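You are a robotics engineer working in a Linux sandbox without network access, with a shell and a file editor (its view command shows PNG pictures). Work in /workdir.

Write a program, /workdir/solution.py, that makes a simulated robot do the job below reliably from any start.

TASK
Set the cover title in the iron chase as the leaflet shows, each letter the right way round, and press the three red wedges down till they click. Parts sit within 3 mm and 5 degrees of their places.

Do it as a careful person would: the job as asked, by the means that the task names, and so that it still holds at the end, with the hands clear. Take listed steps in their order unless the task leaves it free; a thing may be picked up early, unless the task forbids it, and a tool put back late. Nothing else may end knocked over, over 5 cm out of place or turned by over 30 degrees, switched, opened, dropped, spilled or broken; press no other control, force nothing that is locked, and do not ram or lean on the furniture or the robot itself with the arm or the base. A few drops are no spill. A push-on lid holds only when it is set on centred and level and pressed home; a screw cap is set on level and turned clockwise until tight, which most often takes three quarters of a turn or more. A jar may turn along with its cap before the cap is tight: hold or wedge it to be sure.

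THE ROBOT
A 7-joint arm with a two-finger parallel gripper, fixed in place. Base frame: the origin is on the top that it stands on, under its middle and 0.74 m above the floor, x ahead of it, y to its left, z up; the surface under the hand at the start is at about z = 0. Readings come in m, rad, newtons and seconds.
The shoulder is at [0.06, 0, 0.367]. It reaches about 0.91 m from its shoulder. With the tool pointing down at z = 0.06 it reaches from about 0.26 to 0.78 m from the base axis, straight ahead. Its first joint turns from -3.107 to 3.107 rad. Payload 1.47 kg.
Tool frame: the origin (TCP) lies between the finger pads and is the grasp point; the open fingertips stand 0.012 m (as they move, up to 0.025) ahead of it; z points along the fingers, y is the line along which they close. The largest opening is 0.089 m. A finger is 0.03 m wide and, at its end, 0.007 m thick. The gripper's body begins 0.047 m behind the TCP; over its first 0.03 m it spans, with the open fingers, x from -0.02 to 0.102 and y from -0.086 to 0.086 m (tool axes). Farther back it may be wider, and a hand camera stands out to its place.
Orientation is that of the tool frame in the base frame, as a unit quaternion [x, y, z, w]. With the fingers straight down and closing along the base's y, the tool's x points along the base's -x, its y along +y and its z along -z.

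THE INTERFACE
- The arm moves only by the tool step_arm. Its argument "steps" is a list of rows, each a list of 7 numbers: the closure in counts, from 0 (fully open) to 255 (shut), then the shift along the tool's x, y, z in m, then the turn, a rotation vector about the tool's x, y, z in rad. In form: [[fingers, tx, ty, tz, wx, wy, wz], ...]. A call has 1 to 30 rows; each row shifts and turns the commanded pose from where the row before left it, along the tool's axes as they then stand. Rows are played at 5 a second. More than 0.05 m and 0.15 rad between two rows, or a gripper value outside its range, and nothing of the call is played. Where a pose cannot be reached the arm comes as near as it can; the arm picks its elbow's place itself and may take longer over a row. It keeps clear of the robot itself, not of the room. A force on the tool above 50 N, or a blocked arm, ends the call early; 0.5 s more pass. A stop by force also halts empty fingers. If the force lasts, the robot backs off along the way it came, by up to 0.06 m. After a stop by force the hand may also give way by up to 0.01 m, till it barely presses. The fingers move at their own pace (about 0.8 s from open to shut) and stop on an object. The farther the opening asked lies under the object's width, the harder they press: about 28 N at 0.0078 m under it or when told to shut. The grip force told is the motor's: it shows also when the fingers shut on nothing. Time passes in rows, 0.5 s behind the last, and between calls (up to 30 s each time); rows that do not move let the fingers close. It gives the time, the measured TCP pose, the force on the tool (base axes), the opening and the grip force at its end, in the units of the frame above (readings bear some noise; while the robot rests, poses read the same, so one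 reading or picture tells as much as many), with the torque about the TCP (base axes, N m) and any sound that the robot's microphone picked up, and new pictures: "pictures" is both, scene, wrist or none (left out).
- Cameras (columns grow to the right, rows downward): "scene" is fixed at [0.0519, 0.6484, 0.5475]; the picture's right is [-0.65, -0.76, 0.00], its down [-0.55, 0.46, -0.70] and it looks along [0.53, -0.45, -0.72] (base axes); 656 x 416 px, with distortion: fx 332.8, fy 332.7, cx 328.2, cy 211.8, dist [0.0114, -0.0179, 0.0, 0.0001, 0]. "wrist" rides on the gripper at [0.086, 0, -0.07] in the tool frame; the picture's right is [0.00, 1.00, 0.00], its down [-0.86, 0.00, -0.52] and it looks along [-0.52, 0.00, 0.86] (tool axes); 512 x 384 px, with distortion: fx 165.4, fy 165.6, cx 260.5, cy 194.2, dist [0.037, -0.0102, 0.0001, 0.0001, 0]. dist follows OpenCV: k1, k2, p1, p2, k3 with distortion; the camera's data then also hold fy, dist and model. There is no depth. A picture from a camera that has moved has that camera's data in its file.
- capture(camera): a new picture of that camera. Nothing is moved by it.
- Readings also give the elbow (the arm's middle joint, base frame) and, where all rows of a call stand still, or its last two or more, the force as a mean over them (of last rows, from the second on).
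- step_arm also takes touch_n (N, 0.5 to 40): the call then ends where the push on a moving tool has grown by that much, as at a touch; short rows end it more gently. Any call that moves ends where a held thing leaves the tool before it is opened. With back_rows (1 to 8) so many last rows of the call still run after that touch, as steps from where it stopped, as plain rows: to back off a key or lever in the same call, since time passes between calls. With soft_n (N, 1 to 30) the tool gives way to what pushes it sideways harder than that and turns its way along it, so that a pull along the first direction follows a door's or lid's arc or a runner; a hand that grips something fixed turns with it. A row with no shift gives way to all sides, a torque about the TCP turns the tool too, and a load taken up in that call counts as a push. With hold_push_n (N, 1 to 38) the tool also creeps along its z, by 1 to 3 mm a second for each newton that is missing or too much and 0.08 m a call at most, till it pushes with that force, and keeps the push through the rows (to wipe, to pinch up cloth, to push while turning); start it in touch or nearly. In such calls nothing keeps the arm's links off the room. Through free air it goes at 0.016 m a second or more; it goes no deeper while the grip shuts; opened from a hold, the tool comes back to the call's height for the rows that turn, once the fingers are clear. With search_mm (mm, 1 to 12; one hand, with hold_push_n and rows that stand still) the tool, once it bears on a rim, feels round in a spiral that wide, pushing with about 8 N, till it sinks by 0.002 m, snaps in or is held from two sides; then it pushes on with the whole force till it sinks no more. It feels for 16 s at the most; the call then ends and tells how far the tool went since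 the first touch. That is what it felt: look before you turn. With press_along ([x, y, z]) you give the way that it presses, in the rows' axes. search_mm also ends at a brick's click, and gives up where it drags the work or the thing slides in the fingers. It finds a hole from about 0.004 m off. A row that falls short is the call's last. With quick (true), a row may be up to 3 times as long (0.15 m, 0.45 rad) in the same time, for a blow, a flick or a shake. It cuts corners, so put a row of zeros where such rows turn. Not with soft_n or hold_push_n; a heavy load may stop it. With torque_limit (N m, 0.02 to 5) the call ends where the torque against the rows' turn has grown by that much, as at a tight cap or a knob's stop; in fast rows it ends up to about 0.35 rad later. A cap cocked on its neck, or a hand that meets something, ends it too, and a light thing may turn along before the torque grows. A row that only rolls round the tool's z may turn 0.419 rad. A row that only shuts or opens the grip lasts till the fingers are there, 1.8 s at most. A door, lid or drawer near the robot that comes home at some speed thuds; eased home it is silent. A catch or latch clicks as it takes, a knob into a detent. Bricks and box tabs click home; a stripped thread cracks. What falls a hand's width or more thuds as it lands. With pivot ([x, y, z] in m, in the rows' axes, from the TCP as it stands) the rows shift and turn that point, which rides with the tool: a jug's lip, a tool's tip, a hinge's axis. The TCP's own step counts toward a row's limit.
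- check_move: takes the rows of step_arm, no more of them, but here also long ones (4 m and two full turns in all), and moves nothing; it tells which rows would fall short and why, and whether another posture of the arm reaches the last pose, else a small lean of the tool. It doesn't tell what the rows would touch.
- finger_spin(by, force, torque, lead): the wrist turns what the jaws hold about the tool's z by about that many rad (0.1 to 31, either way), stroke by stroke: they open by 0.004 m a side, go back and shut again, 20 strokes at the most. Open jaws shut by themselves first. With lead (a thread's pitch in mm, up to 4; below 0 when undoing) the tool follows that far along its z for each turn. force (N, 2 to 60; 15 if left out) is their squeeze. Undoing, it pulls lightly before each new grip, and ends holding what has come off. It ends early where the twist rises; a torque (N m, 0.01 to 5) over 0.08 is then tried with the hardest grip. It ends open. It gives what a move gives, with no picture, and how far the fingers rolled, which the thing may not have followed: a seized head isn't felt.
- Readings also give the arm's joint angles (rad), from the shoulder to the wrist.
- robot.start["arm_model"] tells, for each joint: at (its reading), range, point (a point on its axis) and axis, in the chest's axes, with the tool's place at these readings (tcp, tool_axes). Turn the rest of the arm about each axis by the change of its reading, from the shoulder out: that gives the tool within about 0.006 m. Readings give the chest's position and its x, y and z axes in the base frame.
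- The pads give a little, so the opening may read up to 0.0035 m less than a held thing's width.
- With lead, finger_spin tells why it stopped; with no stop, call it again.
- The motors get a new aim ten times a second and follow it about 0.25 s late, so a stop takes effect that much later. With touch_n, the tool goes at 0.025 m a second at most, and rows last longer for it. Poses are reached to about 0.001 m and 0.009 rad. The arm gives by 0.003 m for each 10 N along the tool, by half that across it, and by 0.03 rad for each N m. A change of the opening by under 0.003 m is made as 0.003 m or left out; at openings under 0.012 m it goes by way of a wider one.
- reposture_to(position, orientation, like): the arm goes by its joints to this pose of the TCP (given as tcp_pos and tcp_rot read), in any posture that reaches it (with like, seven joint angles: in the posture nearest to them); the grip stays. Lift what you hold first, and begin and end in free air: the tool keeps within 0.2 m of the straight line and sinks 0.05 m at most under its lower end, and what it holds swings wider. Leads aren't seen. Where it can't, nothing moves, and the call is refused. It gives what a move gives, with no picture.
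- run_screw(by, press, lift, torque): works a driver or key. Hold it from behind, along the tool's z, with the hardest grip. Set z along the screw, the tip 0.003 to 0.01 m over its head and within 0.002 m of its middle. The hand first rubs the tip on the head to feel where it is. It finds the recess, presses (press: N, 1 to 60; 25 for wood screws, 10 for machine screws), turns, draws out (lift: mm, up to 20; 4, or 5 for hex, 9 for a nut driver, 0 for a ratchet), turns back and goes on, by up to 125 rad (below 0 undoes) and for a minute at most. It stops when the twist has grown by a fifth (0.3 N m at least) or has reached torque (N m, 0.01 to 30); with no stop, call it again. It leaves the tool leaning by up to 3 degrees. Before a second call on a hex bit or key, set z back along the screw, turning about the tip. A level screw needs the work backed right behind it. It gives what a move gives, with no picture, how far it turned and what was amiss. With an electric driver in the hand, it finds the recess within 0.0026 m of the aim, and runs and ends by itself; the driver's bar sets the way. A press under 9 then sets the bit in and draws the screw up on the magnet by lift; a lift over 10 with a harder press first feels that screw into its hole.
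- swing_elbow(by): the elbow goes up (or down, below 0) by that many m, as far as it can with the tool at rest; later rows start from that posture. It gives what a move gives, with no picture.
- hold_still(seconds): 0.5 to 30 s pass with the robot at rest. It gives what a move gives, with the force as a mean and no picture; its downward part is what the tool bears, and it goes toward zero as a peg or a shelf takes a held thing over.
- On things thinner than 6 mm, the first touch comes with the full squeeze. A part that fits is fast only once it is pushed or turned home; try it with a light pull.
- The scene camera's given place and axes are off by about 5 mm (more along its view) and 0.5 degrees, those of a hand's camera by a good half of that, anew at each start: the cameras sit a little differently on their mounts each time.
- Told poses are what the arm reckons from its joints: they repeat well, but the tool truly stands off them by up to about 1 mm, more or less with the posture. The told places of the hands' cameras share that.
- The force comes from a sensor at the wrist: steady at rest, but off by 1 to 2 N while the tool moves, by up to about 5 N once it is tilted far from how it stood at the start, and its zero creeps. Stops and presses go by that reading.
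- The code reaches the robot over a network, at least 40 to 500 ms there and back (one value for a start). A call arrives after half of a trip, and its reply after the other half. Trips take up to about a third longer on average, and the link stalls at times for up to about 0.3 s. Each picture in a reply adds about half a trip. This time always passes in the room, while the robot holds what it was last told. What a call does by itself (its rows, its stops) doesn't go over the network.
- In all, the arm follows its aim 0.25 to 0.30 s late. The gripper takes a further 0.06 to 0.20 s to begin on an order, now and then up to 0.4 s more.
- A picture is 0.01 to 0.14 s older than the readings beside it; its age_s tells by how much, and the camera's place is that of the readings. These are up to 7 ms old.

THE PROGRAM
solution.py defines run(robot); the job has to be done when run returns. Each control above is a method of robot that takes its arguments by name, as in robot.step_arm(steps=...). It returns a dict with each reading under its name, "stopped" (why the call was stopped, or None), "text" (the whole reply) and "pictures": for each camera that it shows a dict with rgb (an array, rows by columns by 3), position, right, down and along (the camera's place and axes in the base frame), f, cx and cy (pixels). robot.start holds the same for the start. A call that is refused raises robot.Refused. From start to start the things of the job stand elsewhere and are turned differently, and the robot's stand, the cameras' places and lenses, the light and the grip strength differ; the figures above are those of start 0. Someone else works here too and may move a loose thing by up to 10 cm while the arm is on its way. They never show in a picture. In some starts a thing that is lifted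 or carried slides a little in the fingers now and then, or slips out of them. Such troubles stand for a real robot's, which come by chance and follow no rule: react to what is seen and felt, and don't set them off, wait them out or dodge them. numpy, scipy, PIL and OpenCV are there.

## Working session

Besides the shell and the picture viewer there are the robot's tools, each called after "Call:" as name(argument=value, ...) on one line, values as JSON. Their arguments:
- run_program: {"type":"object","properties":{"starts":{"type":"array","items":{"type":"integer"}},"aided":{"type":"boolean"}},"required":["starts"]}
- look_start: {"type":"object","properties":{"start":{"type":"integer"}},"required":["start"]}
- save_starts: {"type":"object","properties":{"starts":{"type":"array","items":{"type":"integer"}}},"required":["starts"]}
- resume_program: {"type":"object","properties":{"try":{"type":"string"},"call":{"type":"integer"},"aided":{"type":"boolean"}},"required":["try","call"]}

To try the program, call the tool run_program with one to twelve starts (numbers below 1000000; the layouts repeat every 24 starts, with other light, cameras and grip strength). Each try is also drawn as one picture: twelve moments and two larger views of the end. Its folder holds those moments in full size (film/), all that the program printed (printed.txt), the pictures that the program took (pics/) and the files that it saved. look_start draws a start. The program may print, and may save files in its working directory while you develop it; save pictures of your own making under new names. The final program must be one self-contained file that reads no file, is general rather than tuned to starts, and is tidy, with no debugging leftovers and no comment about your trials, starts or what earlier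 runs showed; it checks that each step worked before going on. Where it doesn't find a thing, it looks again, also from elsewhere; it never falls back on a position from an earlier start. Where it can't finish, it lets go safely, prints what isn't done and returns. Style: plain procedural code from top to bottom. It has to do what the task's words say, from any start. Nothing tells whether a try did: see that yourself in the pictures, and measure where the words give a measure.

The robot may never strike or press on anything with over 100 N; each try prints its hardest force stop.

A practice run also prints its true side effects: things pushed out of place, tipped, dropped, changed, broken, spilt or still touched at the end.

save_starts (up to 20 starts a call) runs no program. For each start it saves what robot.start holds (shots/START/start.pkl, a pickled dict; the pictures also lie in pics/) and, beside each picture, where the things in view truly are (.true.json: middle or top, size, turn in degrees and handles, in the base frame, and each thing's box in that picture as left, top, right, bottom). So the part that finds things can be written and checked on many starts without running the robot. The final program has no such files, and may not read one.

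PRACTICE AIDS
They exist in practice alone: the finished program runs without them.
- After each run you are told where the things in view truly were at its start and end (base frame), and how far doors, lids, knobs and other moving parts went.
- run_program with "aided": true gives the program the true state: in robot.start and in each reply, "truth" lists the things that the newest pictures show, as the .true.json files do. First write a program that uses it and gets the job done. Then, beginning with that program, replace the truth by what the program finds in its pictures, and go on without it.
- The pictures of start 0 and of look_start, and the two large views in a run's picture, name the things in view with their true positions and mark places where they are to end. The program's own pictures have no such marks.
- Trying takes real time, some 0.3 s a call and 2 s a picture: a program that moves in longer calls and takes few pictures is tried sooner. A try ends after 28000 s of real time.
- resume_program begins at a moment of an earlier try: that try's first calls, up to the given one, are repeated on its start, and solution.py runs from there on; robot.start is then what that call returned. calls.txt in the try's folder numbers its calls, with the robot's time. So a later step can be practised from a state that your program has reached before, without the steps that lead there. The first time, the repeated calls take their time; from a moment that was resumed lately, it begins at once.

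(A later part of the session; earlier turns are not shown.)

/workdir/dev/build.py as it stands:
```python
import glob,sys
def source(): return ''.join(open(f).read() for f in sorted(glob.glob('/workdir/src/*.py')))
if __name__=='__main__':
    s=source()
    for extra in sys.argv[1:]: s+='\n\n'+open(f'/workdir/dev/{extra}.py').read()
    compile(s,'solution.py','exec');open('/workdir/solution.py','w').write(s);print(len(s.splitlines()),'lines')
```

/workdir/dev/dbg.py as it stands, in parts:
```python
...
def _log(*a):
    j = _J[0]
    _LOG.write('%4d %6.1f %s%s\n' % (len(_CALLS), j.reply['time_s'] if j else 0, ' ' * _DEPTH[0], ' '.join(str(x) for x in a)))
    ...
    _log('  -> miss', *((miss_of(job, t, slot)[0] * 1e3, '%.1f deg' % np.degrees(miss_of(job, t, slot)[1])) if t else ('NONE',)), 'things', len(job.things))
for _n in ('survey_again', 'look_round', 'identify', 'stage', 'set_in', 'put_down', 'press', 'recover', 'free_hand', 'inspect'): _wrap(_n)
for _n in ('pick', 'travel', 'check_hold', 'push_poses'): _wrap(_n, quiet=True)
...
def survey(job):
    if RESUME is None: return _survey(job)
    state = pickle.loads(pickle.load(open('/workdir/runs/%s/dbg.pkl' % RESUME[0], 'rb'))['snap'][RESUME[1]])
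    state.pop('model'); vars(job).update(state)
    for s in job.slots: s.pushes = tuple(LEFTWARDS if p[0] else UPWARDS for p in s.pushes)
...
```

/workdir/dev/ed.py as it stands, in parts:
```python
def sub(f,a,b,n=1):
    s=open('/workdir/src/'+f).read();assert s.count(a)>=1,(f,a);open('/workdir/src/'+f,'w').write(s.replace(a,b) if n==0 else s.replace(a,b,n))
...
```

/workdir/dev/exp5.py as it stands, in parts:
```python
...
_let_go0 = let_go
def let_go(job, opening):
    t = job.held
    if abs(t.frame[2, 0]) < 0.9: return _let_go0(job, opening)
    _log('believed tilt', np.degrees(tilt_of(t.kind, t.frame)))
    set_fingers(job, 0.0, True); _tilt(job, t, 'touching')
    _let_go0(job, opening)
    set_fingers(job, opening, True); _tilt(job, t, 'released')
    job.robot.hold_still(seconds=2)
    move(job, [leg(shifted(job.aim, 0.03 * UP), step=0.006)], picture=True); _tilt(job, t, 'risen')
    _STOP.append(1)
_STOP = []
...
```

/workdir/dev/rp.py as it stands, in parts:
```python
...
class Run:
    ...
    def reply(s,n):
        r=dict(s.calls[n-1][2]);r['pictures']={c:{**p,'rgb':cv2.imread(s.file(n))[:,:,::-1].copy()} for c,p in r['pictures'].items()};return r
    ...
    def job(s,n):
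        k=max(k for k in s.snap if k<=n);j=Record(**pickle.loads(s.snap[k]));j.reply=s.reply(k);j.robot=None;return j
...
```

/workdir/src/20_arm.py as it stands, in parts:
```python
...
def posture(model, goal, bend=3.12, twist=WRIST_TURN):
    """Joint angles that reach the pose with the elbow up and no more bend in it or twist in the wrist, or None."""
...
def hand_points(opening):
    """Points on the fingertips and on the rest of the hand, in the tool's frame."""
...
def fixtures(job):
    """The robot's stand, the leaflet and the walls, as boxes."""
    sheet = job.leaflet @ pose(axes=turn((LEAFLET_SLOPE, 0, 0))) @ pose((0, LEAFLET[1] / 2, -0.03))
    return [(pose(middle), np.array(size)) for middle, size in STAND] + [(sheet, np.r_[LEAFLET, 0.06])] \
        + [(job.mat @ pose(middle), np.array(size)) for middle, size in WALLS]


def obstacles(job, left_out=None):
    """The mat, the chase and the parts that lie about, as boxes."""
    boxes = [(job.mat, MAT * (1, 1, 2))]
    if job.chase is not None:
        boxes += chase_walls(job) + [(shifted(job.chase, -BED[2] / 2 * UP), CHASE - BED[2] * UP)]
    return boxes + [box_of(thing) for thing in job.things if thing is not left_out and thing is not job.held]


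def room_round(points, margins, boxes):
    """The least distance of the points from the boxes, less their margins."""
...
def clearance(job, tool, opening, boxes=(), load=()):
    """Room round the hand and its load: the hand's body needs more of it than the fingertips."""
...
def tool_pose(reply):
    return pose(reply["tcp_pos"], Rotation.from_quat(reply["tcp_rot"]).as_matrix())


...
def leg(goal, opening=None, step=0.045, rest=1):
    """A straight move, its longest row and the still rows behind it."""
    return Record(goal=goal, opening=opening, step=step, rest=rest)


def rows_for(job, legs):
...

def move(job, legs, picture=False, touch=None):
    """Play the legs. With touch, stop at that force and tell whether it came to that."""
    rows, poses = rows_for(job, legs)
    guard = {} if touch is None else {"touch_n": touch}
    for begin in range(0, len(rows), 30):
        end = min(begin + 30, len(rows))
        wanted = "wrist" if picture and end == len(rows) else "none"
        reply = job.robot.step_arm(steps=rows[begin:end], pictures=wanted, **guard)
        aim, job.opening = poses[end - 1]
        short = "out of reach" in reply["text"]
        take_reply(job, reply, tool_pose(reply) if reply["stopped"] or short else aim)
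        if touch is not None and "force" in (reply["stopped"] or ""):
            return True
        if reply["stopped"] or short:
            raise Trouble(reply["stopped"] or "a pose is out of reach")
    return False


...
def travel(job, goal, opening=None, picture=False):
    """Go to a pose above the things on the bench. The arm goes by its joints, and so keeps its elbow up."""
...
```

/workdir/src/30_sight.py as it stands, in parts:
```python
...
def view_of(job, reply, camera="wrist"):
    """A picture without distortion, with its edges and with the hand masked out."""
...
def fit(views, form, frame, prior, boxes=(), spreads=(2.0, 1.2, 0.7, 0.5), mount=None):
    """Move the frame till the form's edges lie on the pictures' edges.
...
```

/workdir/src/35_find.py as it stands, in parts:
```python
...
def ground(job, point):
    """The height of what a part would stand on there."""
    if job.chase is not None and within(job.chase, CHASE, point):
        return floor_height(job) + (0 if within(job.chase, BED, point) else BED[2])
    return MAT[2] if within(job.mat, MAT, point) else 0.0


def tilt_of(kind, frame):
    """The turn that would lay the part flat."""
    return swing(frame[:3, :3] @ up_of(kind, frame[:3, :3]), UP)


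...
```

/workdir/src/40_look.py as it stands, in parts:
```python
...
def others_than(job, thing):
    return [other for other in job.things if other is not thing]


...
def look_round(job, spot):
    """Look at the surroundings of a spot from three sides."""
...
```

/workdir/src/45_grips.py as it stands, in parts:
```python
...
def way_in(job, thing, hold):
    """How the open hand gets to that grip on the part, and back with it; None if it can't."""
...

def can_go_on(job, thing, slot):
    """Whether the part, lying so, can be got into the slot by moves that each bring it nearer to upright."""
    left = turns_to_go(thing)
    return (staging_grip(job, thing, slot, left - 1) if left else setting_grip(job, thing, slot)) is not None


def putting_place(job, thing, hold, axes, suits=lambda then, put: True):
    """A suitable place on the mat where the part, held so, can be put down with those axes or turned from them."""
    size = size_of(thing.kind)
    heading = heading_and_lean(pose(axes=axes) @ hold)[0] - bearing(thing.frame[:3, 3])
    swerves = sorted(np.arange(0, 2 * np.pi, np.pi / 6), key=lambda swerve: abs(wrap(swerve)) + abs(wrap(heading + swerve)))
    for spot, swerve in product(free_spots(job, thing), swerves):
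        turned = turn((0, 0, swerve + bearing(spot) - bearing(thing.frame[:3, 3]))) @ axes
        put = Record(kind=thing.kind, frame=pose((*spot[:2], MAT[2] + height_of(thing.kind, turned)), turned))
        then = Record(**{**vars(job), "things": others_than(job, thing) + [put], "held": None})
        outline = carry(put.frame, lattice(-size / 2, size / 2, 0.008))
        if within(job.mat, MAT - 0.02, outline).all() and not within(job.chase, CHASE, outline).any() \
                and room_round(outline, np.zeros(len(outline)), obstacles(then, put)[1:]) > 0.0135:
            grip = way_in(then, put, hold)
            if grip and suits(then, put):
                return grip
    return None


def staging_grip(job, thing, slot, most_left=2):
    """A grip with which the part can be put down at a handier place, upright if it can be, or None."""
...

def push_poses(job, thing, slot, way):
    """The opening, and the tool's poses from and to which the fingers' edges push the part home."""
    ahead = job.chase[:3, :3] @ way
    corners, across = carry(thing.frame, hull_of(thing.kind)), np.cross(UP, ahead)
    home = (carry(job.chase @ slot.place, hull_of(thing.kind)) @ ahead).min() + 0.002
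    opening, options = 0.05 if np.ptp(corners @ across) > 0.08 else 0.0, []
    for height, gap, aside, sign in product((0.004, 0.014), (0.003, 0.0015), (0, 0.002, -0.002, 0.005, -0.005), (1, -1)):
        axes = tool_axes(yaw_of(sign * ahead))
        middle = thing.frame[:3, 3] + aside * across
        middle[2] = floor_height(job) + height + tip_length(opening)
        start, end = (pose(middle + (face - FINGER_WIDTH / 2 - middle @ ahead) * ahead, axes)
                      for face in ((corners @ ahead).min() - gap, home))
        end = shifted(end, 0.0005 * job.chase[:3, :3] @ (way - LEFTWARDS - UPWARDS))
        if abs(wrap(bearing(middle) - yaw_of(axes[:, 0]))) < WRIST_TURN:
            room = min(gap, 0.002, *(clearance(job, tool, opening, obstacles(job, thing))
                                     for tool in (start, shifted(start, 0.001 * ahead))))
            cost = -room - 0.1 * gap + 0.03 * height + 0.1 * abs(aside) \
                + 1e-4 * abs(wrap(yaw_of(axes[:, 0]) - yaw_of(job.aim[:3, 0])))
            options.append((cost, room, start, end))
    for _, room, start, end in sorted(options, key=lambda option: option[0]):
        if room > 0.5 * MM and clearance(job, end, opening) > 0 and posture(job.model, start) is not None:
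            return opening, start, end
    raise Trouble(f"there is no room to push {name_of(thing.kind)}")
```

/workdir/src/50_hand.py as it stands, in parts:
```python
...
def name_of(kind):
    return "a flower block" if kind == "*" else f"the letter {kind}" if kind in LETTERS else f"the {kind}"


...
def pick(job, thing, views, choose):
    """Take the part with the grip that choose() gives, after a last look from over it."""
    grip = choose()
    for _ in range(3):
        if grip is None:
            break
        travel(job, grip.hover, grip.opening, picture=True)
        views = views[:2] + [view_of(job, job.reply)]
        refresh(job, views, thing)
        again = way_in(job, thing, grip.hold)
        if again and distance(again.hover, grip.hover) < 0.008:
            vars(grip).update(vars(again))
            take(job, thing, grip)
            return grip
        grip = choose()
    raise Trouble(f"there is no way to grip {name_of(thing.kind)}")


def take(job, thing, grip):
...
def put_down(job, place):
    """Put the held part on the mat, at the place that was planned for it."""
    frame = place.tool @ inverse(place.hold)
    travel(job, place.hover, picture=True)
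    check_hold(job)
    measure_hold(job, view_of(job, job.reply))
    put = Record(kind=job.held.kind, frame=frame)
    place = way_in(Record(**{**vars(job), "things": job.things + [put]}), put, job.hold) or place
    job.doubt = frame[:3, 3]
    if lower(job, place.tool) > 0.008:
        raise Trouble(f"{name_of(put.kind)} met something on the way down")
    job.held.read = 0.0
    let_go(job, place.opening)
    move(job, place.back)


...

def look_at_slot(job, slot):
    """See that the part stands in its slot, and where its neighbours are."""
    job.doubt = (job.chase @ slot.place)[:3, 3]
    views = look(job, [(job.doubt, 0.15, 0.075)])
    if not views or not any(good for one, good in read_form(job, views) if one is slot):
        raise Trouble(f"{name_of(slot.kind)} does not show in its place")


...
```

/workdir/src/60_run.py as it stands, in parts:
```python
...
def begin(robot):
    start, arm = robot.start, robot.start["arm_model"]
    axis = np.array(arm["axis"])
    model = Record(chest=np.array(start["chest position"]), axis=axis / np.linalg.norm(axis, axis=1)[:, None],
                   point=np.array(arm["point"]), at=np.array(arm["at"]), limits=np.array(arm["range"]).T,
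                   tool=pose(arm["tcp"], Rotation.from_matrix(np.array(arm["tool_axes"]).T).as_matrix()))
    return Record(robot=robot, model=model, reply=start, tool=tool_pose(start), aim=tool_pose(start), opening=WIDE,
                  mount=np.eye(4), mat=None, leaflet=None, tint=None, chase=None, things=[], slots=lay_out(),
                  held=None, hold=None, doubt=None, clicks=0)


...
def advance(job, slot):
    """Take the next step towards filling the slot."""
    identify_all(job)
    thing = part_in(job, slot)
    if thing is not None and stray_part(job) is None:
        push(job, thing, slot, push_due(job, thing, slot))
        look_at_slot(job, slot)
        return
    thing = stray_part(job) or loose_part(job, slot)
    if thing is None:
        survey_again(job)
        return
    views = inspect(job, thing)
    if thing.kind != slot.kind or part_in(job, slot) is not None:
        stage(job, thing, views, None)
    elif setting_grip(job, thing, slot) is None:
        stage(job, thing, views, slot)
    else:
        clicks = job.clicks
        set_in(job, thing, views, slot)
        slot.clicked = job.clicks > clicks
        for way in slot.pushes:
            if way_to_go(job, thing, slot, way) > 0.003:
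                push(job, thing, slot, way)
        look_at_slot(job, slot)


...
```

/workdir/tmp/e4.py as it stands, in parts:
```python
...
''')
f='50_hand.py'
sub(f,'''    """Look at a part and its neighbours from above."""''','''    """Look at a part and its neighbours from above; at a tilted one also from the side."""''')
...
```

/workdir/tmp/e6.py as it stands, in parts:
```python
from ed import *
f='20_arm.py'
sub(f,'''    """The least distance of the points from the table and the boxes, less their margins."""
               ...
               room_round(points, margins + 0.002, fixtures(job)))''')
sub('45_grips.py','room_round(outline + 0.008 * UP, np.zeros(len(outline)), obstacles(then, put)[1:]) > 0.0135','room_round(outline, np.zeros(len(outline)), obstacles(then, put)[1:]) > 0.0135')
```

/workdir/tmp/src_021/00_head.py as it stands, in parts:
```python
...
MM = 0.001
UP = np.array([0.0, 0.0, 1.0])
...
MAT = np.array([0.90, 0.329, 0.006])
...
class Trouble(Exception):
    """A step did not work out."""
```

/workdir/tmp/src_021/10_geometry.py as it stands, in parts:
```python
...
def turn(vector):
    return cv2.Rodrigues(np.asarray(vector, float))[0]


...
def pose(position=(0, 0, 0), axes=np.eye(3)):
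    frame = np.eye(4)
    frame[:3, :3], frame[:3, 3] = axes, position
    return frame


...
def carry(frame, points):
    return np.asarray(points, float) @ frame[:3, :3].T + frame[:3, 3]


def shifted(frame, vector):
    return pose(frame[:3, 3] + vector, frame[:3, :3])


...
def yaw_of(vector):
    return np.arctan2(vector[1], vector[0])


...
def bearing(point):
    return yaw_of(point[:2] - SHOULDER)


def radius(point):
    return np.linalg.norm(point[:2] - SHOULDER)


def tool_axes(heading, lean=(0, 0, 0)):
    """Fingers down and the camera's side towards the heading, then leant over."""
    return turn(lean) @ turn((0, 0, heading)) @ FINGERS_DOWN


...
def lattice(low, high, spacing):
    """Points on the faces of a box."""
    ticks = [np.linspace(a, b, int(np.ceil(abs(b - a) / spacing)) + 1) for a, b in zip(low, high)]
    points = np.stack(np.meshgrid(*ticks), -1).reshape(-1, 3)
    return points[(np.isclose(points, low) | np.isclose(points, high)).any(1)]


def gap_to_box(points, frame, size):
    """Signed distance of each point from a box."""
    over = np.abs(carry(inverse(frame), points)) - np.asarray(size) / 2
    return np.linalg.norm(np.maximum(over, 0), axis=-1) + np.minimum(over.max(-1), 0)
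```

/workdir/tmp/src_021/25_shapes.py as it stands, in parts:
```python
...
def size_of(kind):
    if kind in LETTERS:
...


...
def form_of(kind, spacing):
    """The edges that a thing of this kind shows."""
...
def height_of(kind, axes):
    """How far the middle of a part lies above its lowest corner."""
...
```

```bash
cd /workdir && python - <<'E'
s=open('dev/exp5.py').read()
a=s.index("    _log('believed");b=s.index("    _STOP.append(1)")
s=s[:a]+'''    def series(n):
        out = []
        for _ in range(n):
            r = job.robot.capture(camera='wrist'); v = view_of(job, {**job.reply, **r})
            f = fit([v], form_of(t.kind, 0.002), t.frame, lambda fr: (np.r_[0, 0, t.frame[2, 3] - fr[2, 3], 0, 0, 0], np.diag([1e4, 1e4, 1e6, 10, 10, 10])), spreads=(4, 3, 2, 1.2, .7, .5))
            out.append('%.1f:%.1f/%.1f' % (r.get('time_s', 0) % 100, np.degrees(tilt_of(t.kind, f))[0], (f[1, 3] - t.frame[1, 3]) * 1e3))
        _log(' '.join(out))
    series(2)
    _let_go0(job, opening)
    series(16)
    job.robot.hold_still(seconds=8)
    series(6)
'''+s[b:]
open('dev/exp5.py','w').write(s)
E
python dev/build.py dbg exp5
```

```text
2130 lines
```

Call:
resume_program(try="026_start188", call=245)

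```text
start 188: the program ran to its end; ended at 563 s after 14 calls; force stops 0; side effects: ty reglet is still touched; picture: runs/028_start188/film.png
truly, at the start (base frame, m): iron chase middle [0.3, 0.29, 0.014], turned -90.0 degrees; letter n block middle [0.156, 0.626, 0.018], turned 69.0 degrees; letter e block middle [0.168, 0.327, 0.018], turned 18.0 degrees; letter d block middle [0.412, 0.456, 0.018], turned -175.0 degrees; letter r block middle [0.344, 0.511, 0.018], turned -12.0 degrees; letter a block middle [0.459, 0.291, 0.018], turned -69.0 degrees; letter g block middle [0.33, 0.629, 0.018], turned -173.0 degrees; flower block middle [0.431, 0.203, 0.018], turned -116.0 degrees; letter y block middle [0.415, 0.597, 0.018], turned 62.0 degrees; letter r block middle [0.278, 0.471, 0.018], turned 62.0 degrees; letter a block middle [0.145, 0.438, 0.015], turned 121.0 degrees; letter i block middle [0.43, 0.403, 0.018], turned 127.0 degrees; letter d block middle [0.139, 0.526, 0.012], turned -5.0 degrees; flower block middle [0.197, 0.443, 0.018], turned -111.0 degrees; long bar middle [0.386, -0.024, 0.015], turned 172.0 degrees; long bar middle [0.31, 0.07, 0.015], turned -92.0 degrees
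truly, at the end (base frame, m): iron chase middle [0.3, 0.29, 0.014], turned -90.0 degrees; letter n block middle [0.329, 0.362, 0.021], turned 90.0 degrees; letter e block middle [0.329, 0.342, 0.021], turned -90.0 degrees; letter d block middle [0.329, 0.321, 0.021], turned -90.0 degrees; letter r block middle [0.344, 0.511, 0.018], turned -12.0 degrees; letter a block middle [0.329, 0.277, 0.021], turned -90.0 degrees; letter g block middle [0.329, 0.254, 0.021], turned -90.0 degrees; flower block middle [0.431, 0.203, 0.018], turned -116.0 degrees; letter y block middle [0.415, 0.597, 0.018], turned 62.0 degrees; letter r block middle [0.329, 0.3, 0.021], turned -90.0 degrees; letter a block middle [0.144, 0.438, 0.015], turned 121.0 degrees; letter i block middle [0.43, 0.403, 0.018], turned 127.0 degrees; letter d block middle [0.139, 0.526, 0.012], turned -5.0 degrees; flower block middle [0.197, 0.443, 0.018], turned -111.0 degrees; long bar middle [0.386, -0.024, 0.015], turned 172.0 degrees; long bar middle [0.351, 0.306, 0.018], turned -90.0 degrees
^^^^^^^^^^^^^^^^^^^^^^^^^^^^^^^^^^^^^^^^^^^^^^^^^^^
  File "solution.py", line 2041, in g
    try: out = f(*a, **k)
               ~^^^^^^^^^
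  File "solution.py", line 1771, in put_down
    let_go(job, place.opening)
    ~~~~~~^^^^^^^^^^^^^^^^^^^^
  File "solution.py", line 2111, in let_go
    series(2)
    ~~~~~~^^^
  File "solution.py", line 2107, in series
    r = job.robot.capture(camera='wrist'); v = view_of(job, {**job.reply, **r})
  File "solution.py", line 2028, in g
    if n not in ("step_arm", "reposture_to"): _log('  .', n, np.round(out['joint angles'], 2).tolist())
                                                                      ~~~^^^^^^^^^^^^^^^^
KeyError: 'joint angles'

cpu 2 mem 134 real 39 s, sim 563 s, troubles 0
```

```bash
cd /workdir && grep -v "capture" runs/028_start188/log.txt | tail -n +8 | cut -c1-330
```

```text
   8  550.4   put_down
  12  557.2    in hand [ 0.9 -0.4  1.4] [-0.1  0.7 -0.5]
  13  557.2       ! step_arm stopped in row 24: the force on the tool changed by as much as was asked; the commanded po  [-0.3 -0.1  0.6]
  13  562.6    lowered: off [0.0 0.3 0.2] [ 0.0 -0.0 -0.1] q [ 1.0  1.1 -0.0  1.1 -0.5  1.8 -0.5]
  14  562.6 Traceback (most recent call last):
  File "solution.py", line 2086, in run
    try: _run(_Robot(robot))
         ~~~~^^^^^^^^^^^^^^^
  File "solution.py", line 1997, in run
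    set_form(job)
    ~~~~~~~~^^^^^
  File "solution.py", line 1963, in set_form
    advance(job, slot)
    ~~~~~~~^^^^^^^^^^^
  File "solution.py", line 2122, in advance
    return _advance0(job, slot)
  File "solution.py", line 2041, in g
    try: out = f(*a, **k)
               ~^^^^^^^^^
  File "solution.py", line 1903, in advance
    stage(job, thing, views, slot)
    ~~~~~^^^^^^^^^^^^^^^^^^^^^^^^^
  File "solution.py", line 2041, in g
    try: out = f(*a, **k)
               ~^^^^^^^^^
  File "solution.py", line 1777, in stage
    put_down(job, pick(job, thing, views, lambda: staging_grip(job, thing, slot)).put)
    ~~~~~~~~^^^^^^^^^^^^^^^^^^^^^^^^^^^^^^^^^^^^^^^^^^^^^^^^^^^^^^^^^^^^^^^^^^^^^^^^^^
  File "solution.py", line 2041, in g
    try: out = f(*a, **k)
               ~^^^^^^^^^
  File "solution.py", line 1771, in put_down
    let_go(job, place.opening)
    ~~~~~~^^^^^^^^^^^^^^^^^^^^
  File "solution.py", line 2111, in let_go
    series(2)
    ~~~~~~^^^
  File "solution.py", line 2107, in series
  File "solution.py", line 2028, in g
    if n not in ("step_arm", "reposture_to"): _log('  .', n, np.round(out['joint angles'], 2).tolist())
                                                                      ~~~^^^^^^^^^^^^^^^^
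KeyError: 'joint angles'

  14  562.6 END lo[ 1.4 -0.1  0.1] N[-1.2 -0.1  0.8] E[-0.7  0.1  0.1] D[-0.4 -0.2  1.0] R[0.2 0.0 0.2] A[ 0.1 -0.1  0.3] G[ 1.3 -0.1  0.3] [False, False, False]
```

```bash
cd /workdir && sed -i 's/if n not in ("step_arm", "reposture_to")/if n not in ("step_arm", "reposture_to", "capture")/' dev/dbg.py && python dev/build.py dbg exp5
```

```text
2130 lines
```

Call:
resume_program(try="026_start188", call=245)

```text
start 188: the program ran to its end; ended at 584 s after 42 calls; force stops 0; side effects: none; picture: runs/029_start188/film.png
truly, at the start (base frame, m): iron chase middle [0.3, 0.29, 0.014], turned -90.0 degrees; letter n block middle [0.156, 0.626, 0.018], turned 69.0 degrees; letter e block middle [0.168, 0.327, 0.018], turned 18.0 degrees; letter d block middle [0.412, 0.456, 0.018], turned -175.0 degrees; letter r block middle [0.344, 0.511, 0.018], turned -12.0 degrees; letter a block middle [0.459, 0.291, 0.018], turned -69.0 degrees; letter g block middle [0.33, 0.629, 0.018], turned -173.0 degrees; flower block middle [0.431, 0.203, 0.018], turned -116.0 degrees; letter y block middle [0.415, 0.597, 0.018], turned 62.0 degrees; letter r block middle [0.278, 0.471, 0.018], turned 62.0 degrees; letter a block middle [0.145, 0.438, 0.015], turned 121.0 degrees; letter i block middle [0.43, 0.403, 0.018], turned 127.0 degrees; letter d block middle [0.139, 0.526, 0.012], turned -5.0 degrees; flower block middle [0.197, 0.443, 0.018], turned -111.0 degrees; long bar middle [0.386, -0.024, 0.015], turned 172.0 degrees; long bar middle [0.31, 0.07, 0.015], turned -92.0 degrees
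truly, at the end (base frame, m): iron chase middle [0.3, 0.29, 0.014], turned -90.0 degrees; letter n block middle [0.329, 0.362, 0.021], turned 90.0 degrees; letter e block middle [0.329, 0.342, 0.021], turned -90.0 degrees; letter d block middle [0.329, 0.321, 0.021], turned -90.0 degrees; letter r block middle [0.344, 0.511, 0.018], turned -12.0 degrees; letter a block middle [0.329, 0.277, 0.021], turned -90.0 degrees; letter g block middle [0.329, 0.254, 0.021], turned -90.0 degrees; flower block middle [0.431, 0.203, 0.018], turned -116.0 degrees; letter y block middle [0.415, 0.597, 0.018], turned 62.0 degrees; letter r block middle [0.329, 0.3, 0.021], turned -90.0 degrees; letter a block middle [0.144, 0.438, 0.015], turned 121.0 degrees; letter i block middle [0.43, 0.403, 0.018], turned 127.0 degrees; letter d block middle [0.139, 0.526, 0.012], turned -5.0 degrees; flower block middle [0.197, 0.443, 0.018], turned -111.0 degrees; long bar middle [0.386, -0.024, 0.015], turned 172.0 degrees; long bar middle [0.351, 0.306, 0.018], turned -90.0 degrees
cpu 3 mem 147 real 72 s, sim 584 s, troubles 0
```

```bash
cd /workdir && tail -n +8 runs/029_start188/log.txt | cut -c1-330
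```

```text
   8  550.4   put_down
  12  557.2    in hand [ 0.9 -0.0  1.3] [-0.1  0.7 -0.0]
  13  557.2       ! step_arm stopped in row 22: the force on the tool changed by as much as was asked; the commanded po  [-0.8 -0.1  0.5]
  13  562.3    lowered: off [0.2 0.0 0.2] [0.3 0.2 0.1] q [ 1.0  1.1 -0.0  1.1 -0.5  1.8 -0.5]
  15  562.3    0.0:-1.0/-0.6 0.0:-0.5/-0.2
  32  564.2    0.0:-1.2/-0.7 0.0:-1.2/-0.6 0.0:-0.9/-0.5 0.0:-0.9/-0.5 0.0:-1.0/-0.5 0.0:-0.7/-0.2 0.0:-0.9/-0.5 0.0:-0.9/-0.5 0.0:-0.8/-0.5 0.0:-0.9/-0.6 0.0:-1.0/-0.6 0.0:-0.6/-0.4 0.0:-0.6/-0.3 0.0:-0.6/-0.3 0.0:-1.0/-0.6 0.0:-0.7/-0.3
  33  564.2      . hold_still [0.98, 1.09, -0.01, 1.13, -0.54, 1.83, -0.51]
  39  564.2    0.0:-0.9/-0.4 0.0:-0.8/-0.3 0.0:-0.8/-0.2 0.0:-0.6/-0.3 0.0:-0.6/-0.2 0.0:-0.7/-0.2
  40  580.4 inspect [thin strip [439.8 289.1  70.3] up[-1.0 -0.0  0.0] m0.86 r0.00]
  42  584.2  chase [0.3 0.1 0.0] [-0.0 -0.0 -0.4] match 0.78
  42  584.2  refresh [-0.0 -0.5 -0.3] [-0.2  0.0  0.0]
  42  584.2 END lo[ 1.4 -0.1  0.1] N[-1.2 -0.1  0.8] E[-0.7  0.1  0.1] D[-0.4 -0.2  1.0] R[0.2 0.0 0.2] A[ 0.1 -0.1  0.3] G[ 1.3 -0.1  0.3] [False, False, False]
```

```bash
cd /workdir && export OMP_NUM_THREADS=1 OPENBLAS_NUM_THREADS=1 && PYTHONPATH=dev python - <<'E'
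from ed import *
sub('20_arm.py','''def move(job, legs, picture=False, touch=None):
    """Play the legs. With touch, stop at that force and tell whether it came to that."""
    rows, poses = rows_for(job, legs)
    guard = {} if touch is None else {"touch_n": touch}
''','''def move(job, legs, picture=False, touch=None, bear=None):
    """Play the legs. With touch, stop at that force and tell whether it came to that; with bear, press down with it."""
    rows, poses = rows_for(job, legs)
    guard = {} if touch is None else {"touch_n": touch}
    if bear is not None:
        guard.update(hold_push_n=bear, press_along=(-job.aim[2, :3]).tolist())
''')
sub('20_arm.py','tool_pose(reply) if reply["stopped"] or short else aim)','tool_pose(reply) if reply["stopped"] or short or bear else aim)')
sub('45_grips.py','''def push_poses(''','''def drag_poses(job, thing):
    """The tool's poses from and to which shut fingers on top of a part slide it to where it can be gripped."""
    size, middle = size_of(thing.kind), thing.frame[:3, 3]
    level = turn(tilt_of(thing.kind, thing.frame)) @ thing.frame[:3, :3]
    outline, boxes = carry(thing.frame, lattice(-size / 2, size / 2, 0.006)), obstacles(job, thing)
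    on_table = middle[2] < height_of(thing.kind, level) + 0.002
    barriers = (boxes if on_table else boxes[1:]) + fixtures(job)

    def room(points):
        return room_round(points + 0.002 * UP, np.zeros(len(points)), [box for box in barriers if box[1][2] > 0.005])

    def worth(way):
        edge = gap_to_box((outline + way) * (1, 1, 0), job.mat, MAT + UP)
        return min(room(outline + way), max(edge.min(), -edge.max())) - 0.1 * np.linalg.norm(way) \\
            - 0.05 * abs(radius(middle + way) - 0.47)

    ways = [turn((0, 0, angle))[:, 0] * length for angle in np.arange(0, 2 * np.pi, np.pi / 8) for length in (0.02, 0.04, 0.06)]
    ways = [way for way in ways if min(room(outline + way * t) for t in np.linspace(0, 1, 7)) > min(room(outline), 0.003) - MM]
    long_axis = thing.frame[:3, size.argmax()] * size.max()
    for way in sorted(ways, key=worth, reverse=True)[:16]:
        put = Record(kind=thing.kind, frame=pose((*(middle + way)[:2], ground(job, middle + way) + height_of(thing.kind, level)), level))
        if staging_grip(supposing(job, thing, put), put, None) is None:
            continue
        for lean, along, swerve in product((0, 0.3, -0.3, 0.55), (0, 0.3, -0.3), np.arange(0, 2 * np.pi, np.pi / 4)):
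            axes = tool_axes(yaw_of(long_axis) + swerve, lean * turn((0, 0, bearing(middle)))[:, 1])
            tips = hand_points(0.0)[0] @ axes.T
            contact = tips[tips[:, 2] < tips[:, 2].min() + 0.5 * MM].mean(0)
            start = pose(middle + along * long_axis + height_of(thing.kind, level) * UP - contact, axes)
            if all(clearance(job, shifted(tool, 0.002 * UP), 0.0, boxes) > MM and posture(job.model, tool) is not None
                   for tool in (start, shifted(start, way), shifted(start, 0.04 * UP))):
                return start, shifted(start, way)
    raise Trouble(f"{name_of(thing.kind)} can't be slid into the open")


def push_poses(''')
sub('45_grips.py','''        then = Record(**{**vars(job), "things": others_than(job, thing) + [put], "held": None})
''','''        then = supposing(job, thing, put)
''')
sub('45_grips.py','''def can_go_on(''','''def supposing(job, thing, put):
    """The job as it would stand with the part put there."""
    return Record(**{**vars(job), "things": others_than(job, thing) + [put], "held": None})


def can_go_on(''')
sub('50_hand.py','place = way_in(Record(**{**vars(job), "things": job.things + [put]}), put, job.hold) or place','place = way_in(supposing(job, job.held, put), put, job.hold) or place')
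sub('50_hand.py','''    grip = choose()
    for _ in range(3):''','''    grip = choose()
    job.misses += 1
    for _ in range(3):''')
sub('50_hand.py','''            take(job, thing, grip)
''','''            take(job, thing, grip)
            job.misses = 0
''')
sub('50_hand.py','''def look_at_slot(''','''def drag(job, thing):
    """Slide a part that can't be gripped into the open, with the shut fingers on top of it."""
    job.misses = 0
    start, end = drag_poses(job, thing)
    travel(job, shifted(start, 0.04 * UP), 0.0)
    job.doubt = thing.frame[:3, 3]
    if move(job, [leg(shifted(start, 0.01 * UP), step=0.005), leg(shifted(start, -0.004 * UP), step=0.001)], touch=3):
        way = end[:3, 3] - start[:3, 3]
        move(job, [leg(job.aim, rest=4), leg(shifted(job.aim, way), step=0.003)], touch=15, bear=4)
        thing.frame = shifted(thing.frame, (job.tool[:3, 3] - start[:3, 3]) * (1, 1, 0))
    move(job, [leg(shifted(job.aim, 0.004 * UP), step=0.001), leg(shifted(job.aim, 0.04 * UP), step=0.008)])
    thing.examined = False
    look_round(job, thing.frame[:3, 3])


def look_at_slot(''')
sub('60_run.py','held=None, hold=None, doubt=None, clicks=0)','held=None, hold=None, doubt=None, clicks=0, misses=0)')
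sub('60_run.py','''    if thing.kind != slot.kind or part_in''','''    if job.misses >= 2:
        drag(job, thing)
    elif thing.kind != slot.kind or part_in''')
E
sed -i "s/'free_hand', 'inspect')/'free_hand', 'inspect', 'drag')/; s/state.pop('model'); vars(job).update(state)/state.pop('model'); vars(job).update(state)\n    for s in job.slots: s.tries = 0/" dev/dbg.py
cat > tmp/n4.py <<'E'
import sys;sys.path.insert(0,'/workdir/dev')
from rp import *
for name,n in (('026_start188',300),('026_start188',283),('025_start164',219),('025_start164',250)):
    R=Run(name);job=R.job(n);t=[t for t in job.things if t.kind=='thin strip'][0];t0=time.time()
    a,b=drag_poses(job,t);print(name,t.frame[:3,3]*1e3,'start',a[:3,3]*1e3,a[:3,2],'way',(b-a)[:3,3]*1e3,'%.1fs'%(time.time()-t0))
E
python tmp/n4.py; cat > dev/exp6.py <<'E'
RESUME=('026_start188', 295)
class _Done(BaseException): pass
_advance0 = advance
def advance(job, slot):
    if slot.kind != 'thin strip': raise _Done
    return _advance0(job, slot)
_run1 = run
def run(robot):
    try: _run1(robot)
    except _Done: pass
E
python dev/build.py dbg exp6
```

```text
026_start188 [488.77 223.9    6.77] start [488.88 235.36  37.66] [ 0.26  0.14 -0.96] way [-28.28  28.28   0.  ] 0.7s
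026_start188 [482.19 223.53   9.95] start [482.19 223.53  38.05] [ 0.  0. -1.] way [-20.   0.   0.] 0.6s
025_start164 [507.47 -46.44   4.12] start [507.47 -46.44  32.22] [ 0.  0. -1.] way [20.  0.  0.] 0.5s
025_start164 [507.38 -46.55   5.81] start [507.38 -46.55  33.91] [ 0.  0. -1.] way [20.  0.  0.] 0.5s
2165 lines
```

```bash
cd /workdir; ls; ls runs | tail -20; wc -l src/*.py; cat dev/exp6.py
```

```text
dev
pics
runs
shots
solution.py
src
start0
tmp
024_start143
025_start146
025_start153
025_start154
025_start155
025_start160
025_start162
025_start164
025_start167
026_start168
026_start175
026_start176
026_start180
026_start182
026_start187
026_start188
026_start189
027_start188
028_start188
029_start188
    90 src/00_head.py
    82 src/10_geometry.py
   279 src/20_arm.py
   122 src/25_shapes.py
   203 src/30_sight.py
   319 src/35_find.py
   230 src/40_look.py
   344 src/45_grips.py
   247 src/50_hand.py
   150 src/60_run.py
  2066 total
RESUME=('026_start188', 295)
class _Done(BaseException): pass
_advance0 = advance
def advance(job, slot):
    if slot.kind != 'thin strip': raise _Done
    return _advance0(job, slot)
_run1 = run
def run(robot):
    try: _run1(robot)
    except _Done: pass
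```

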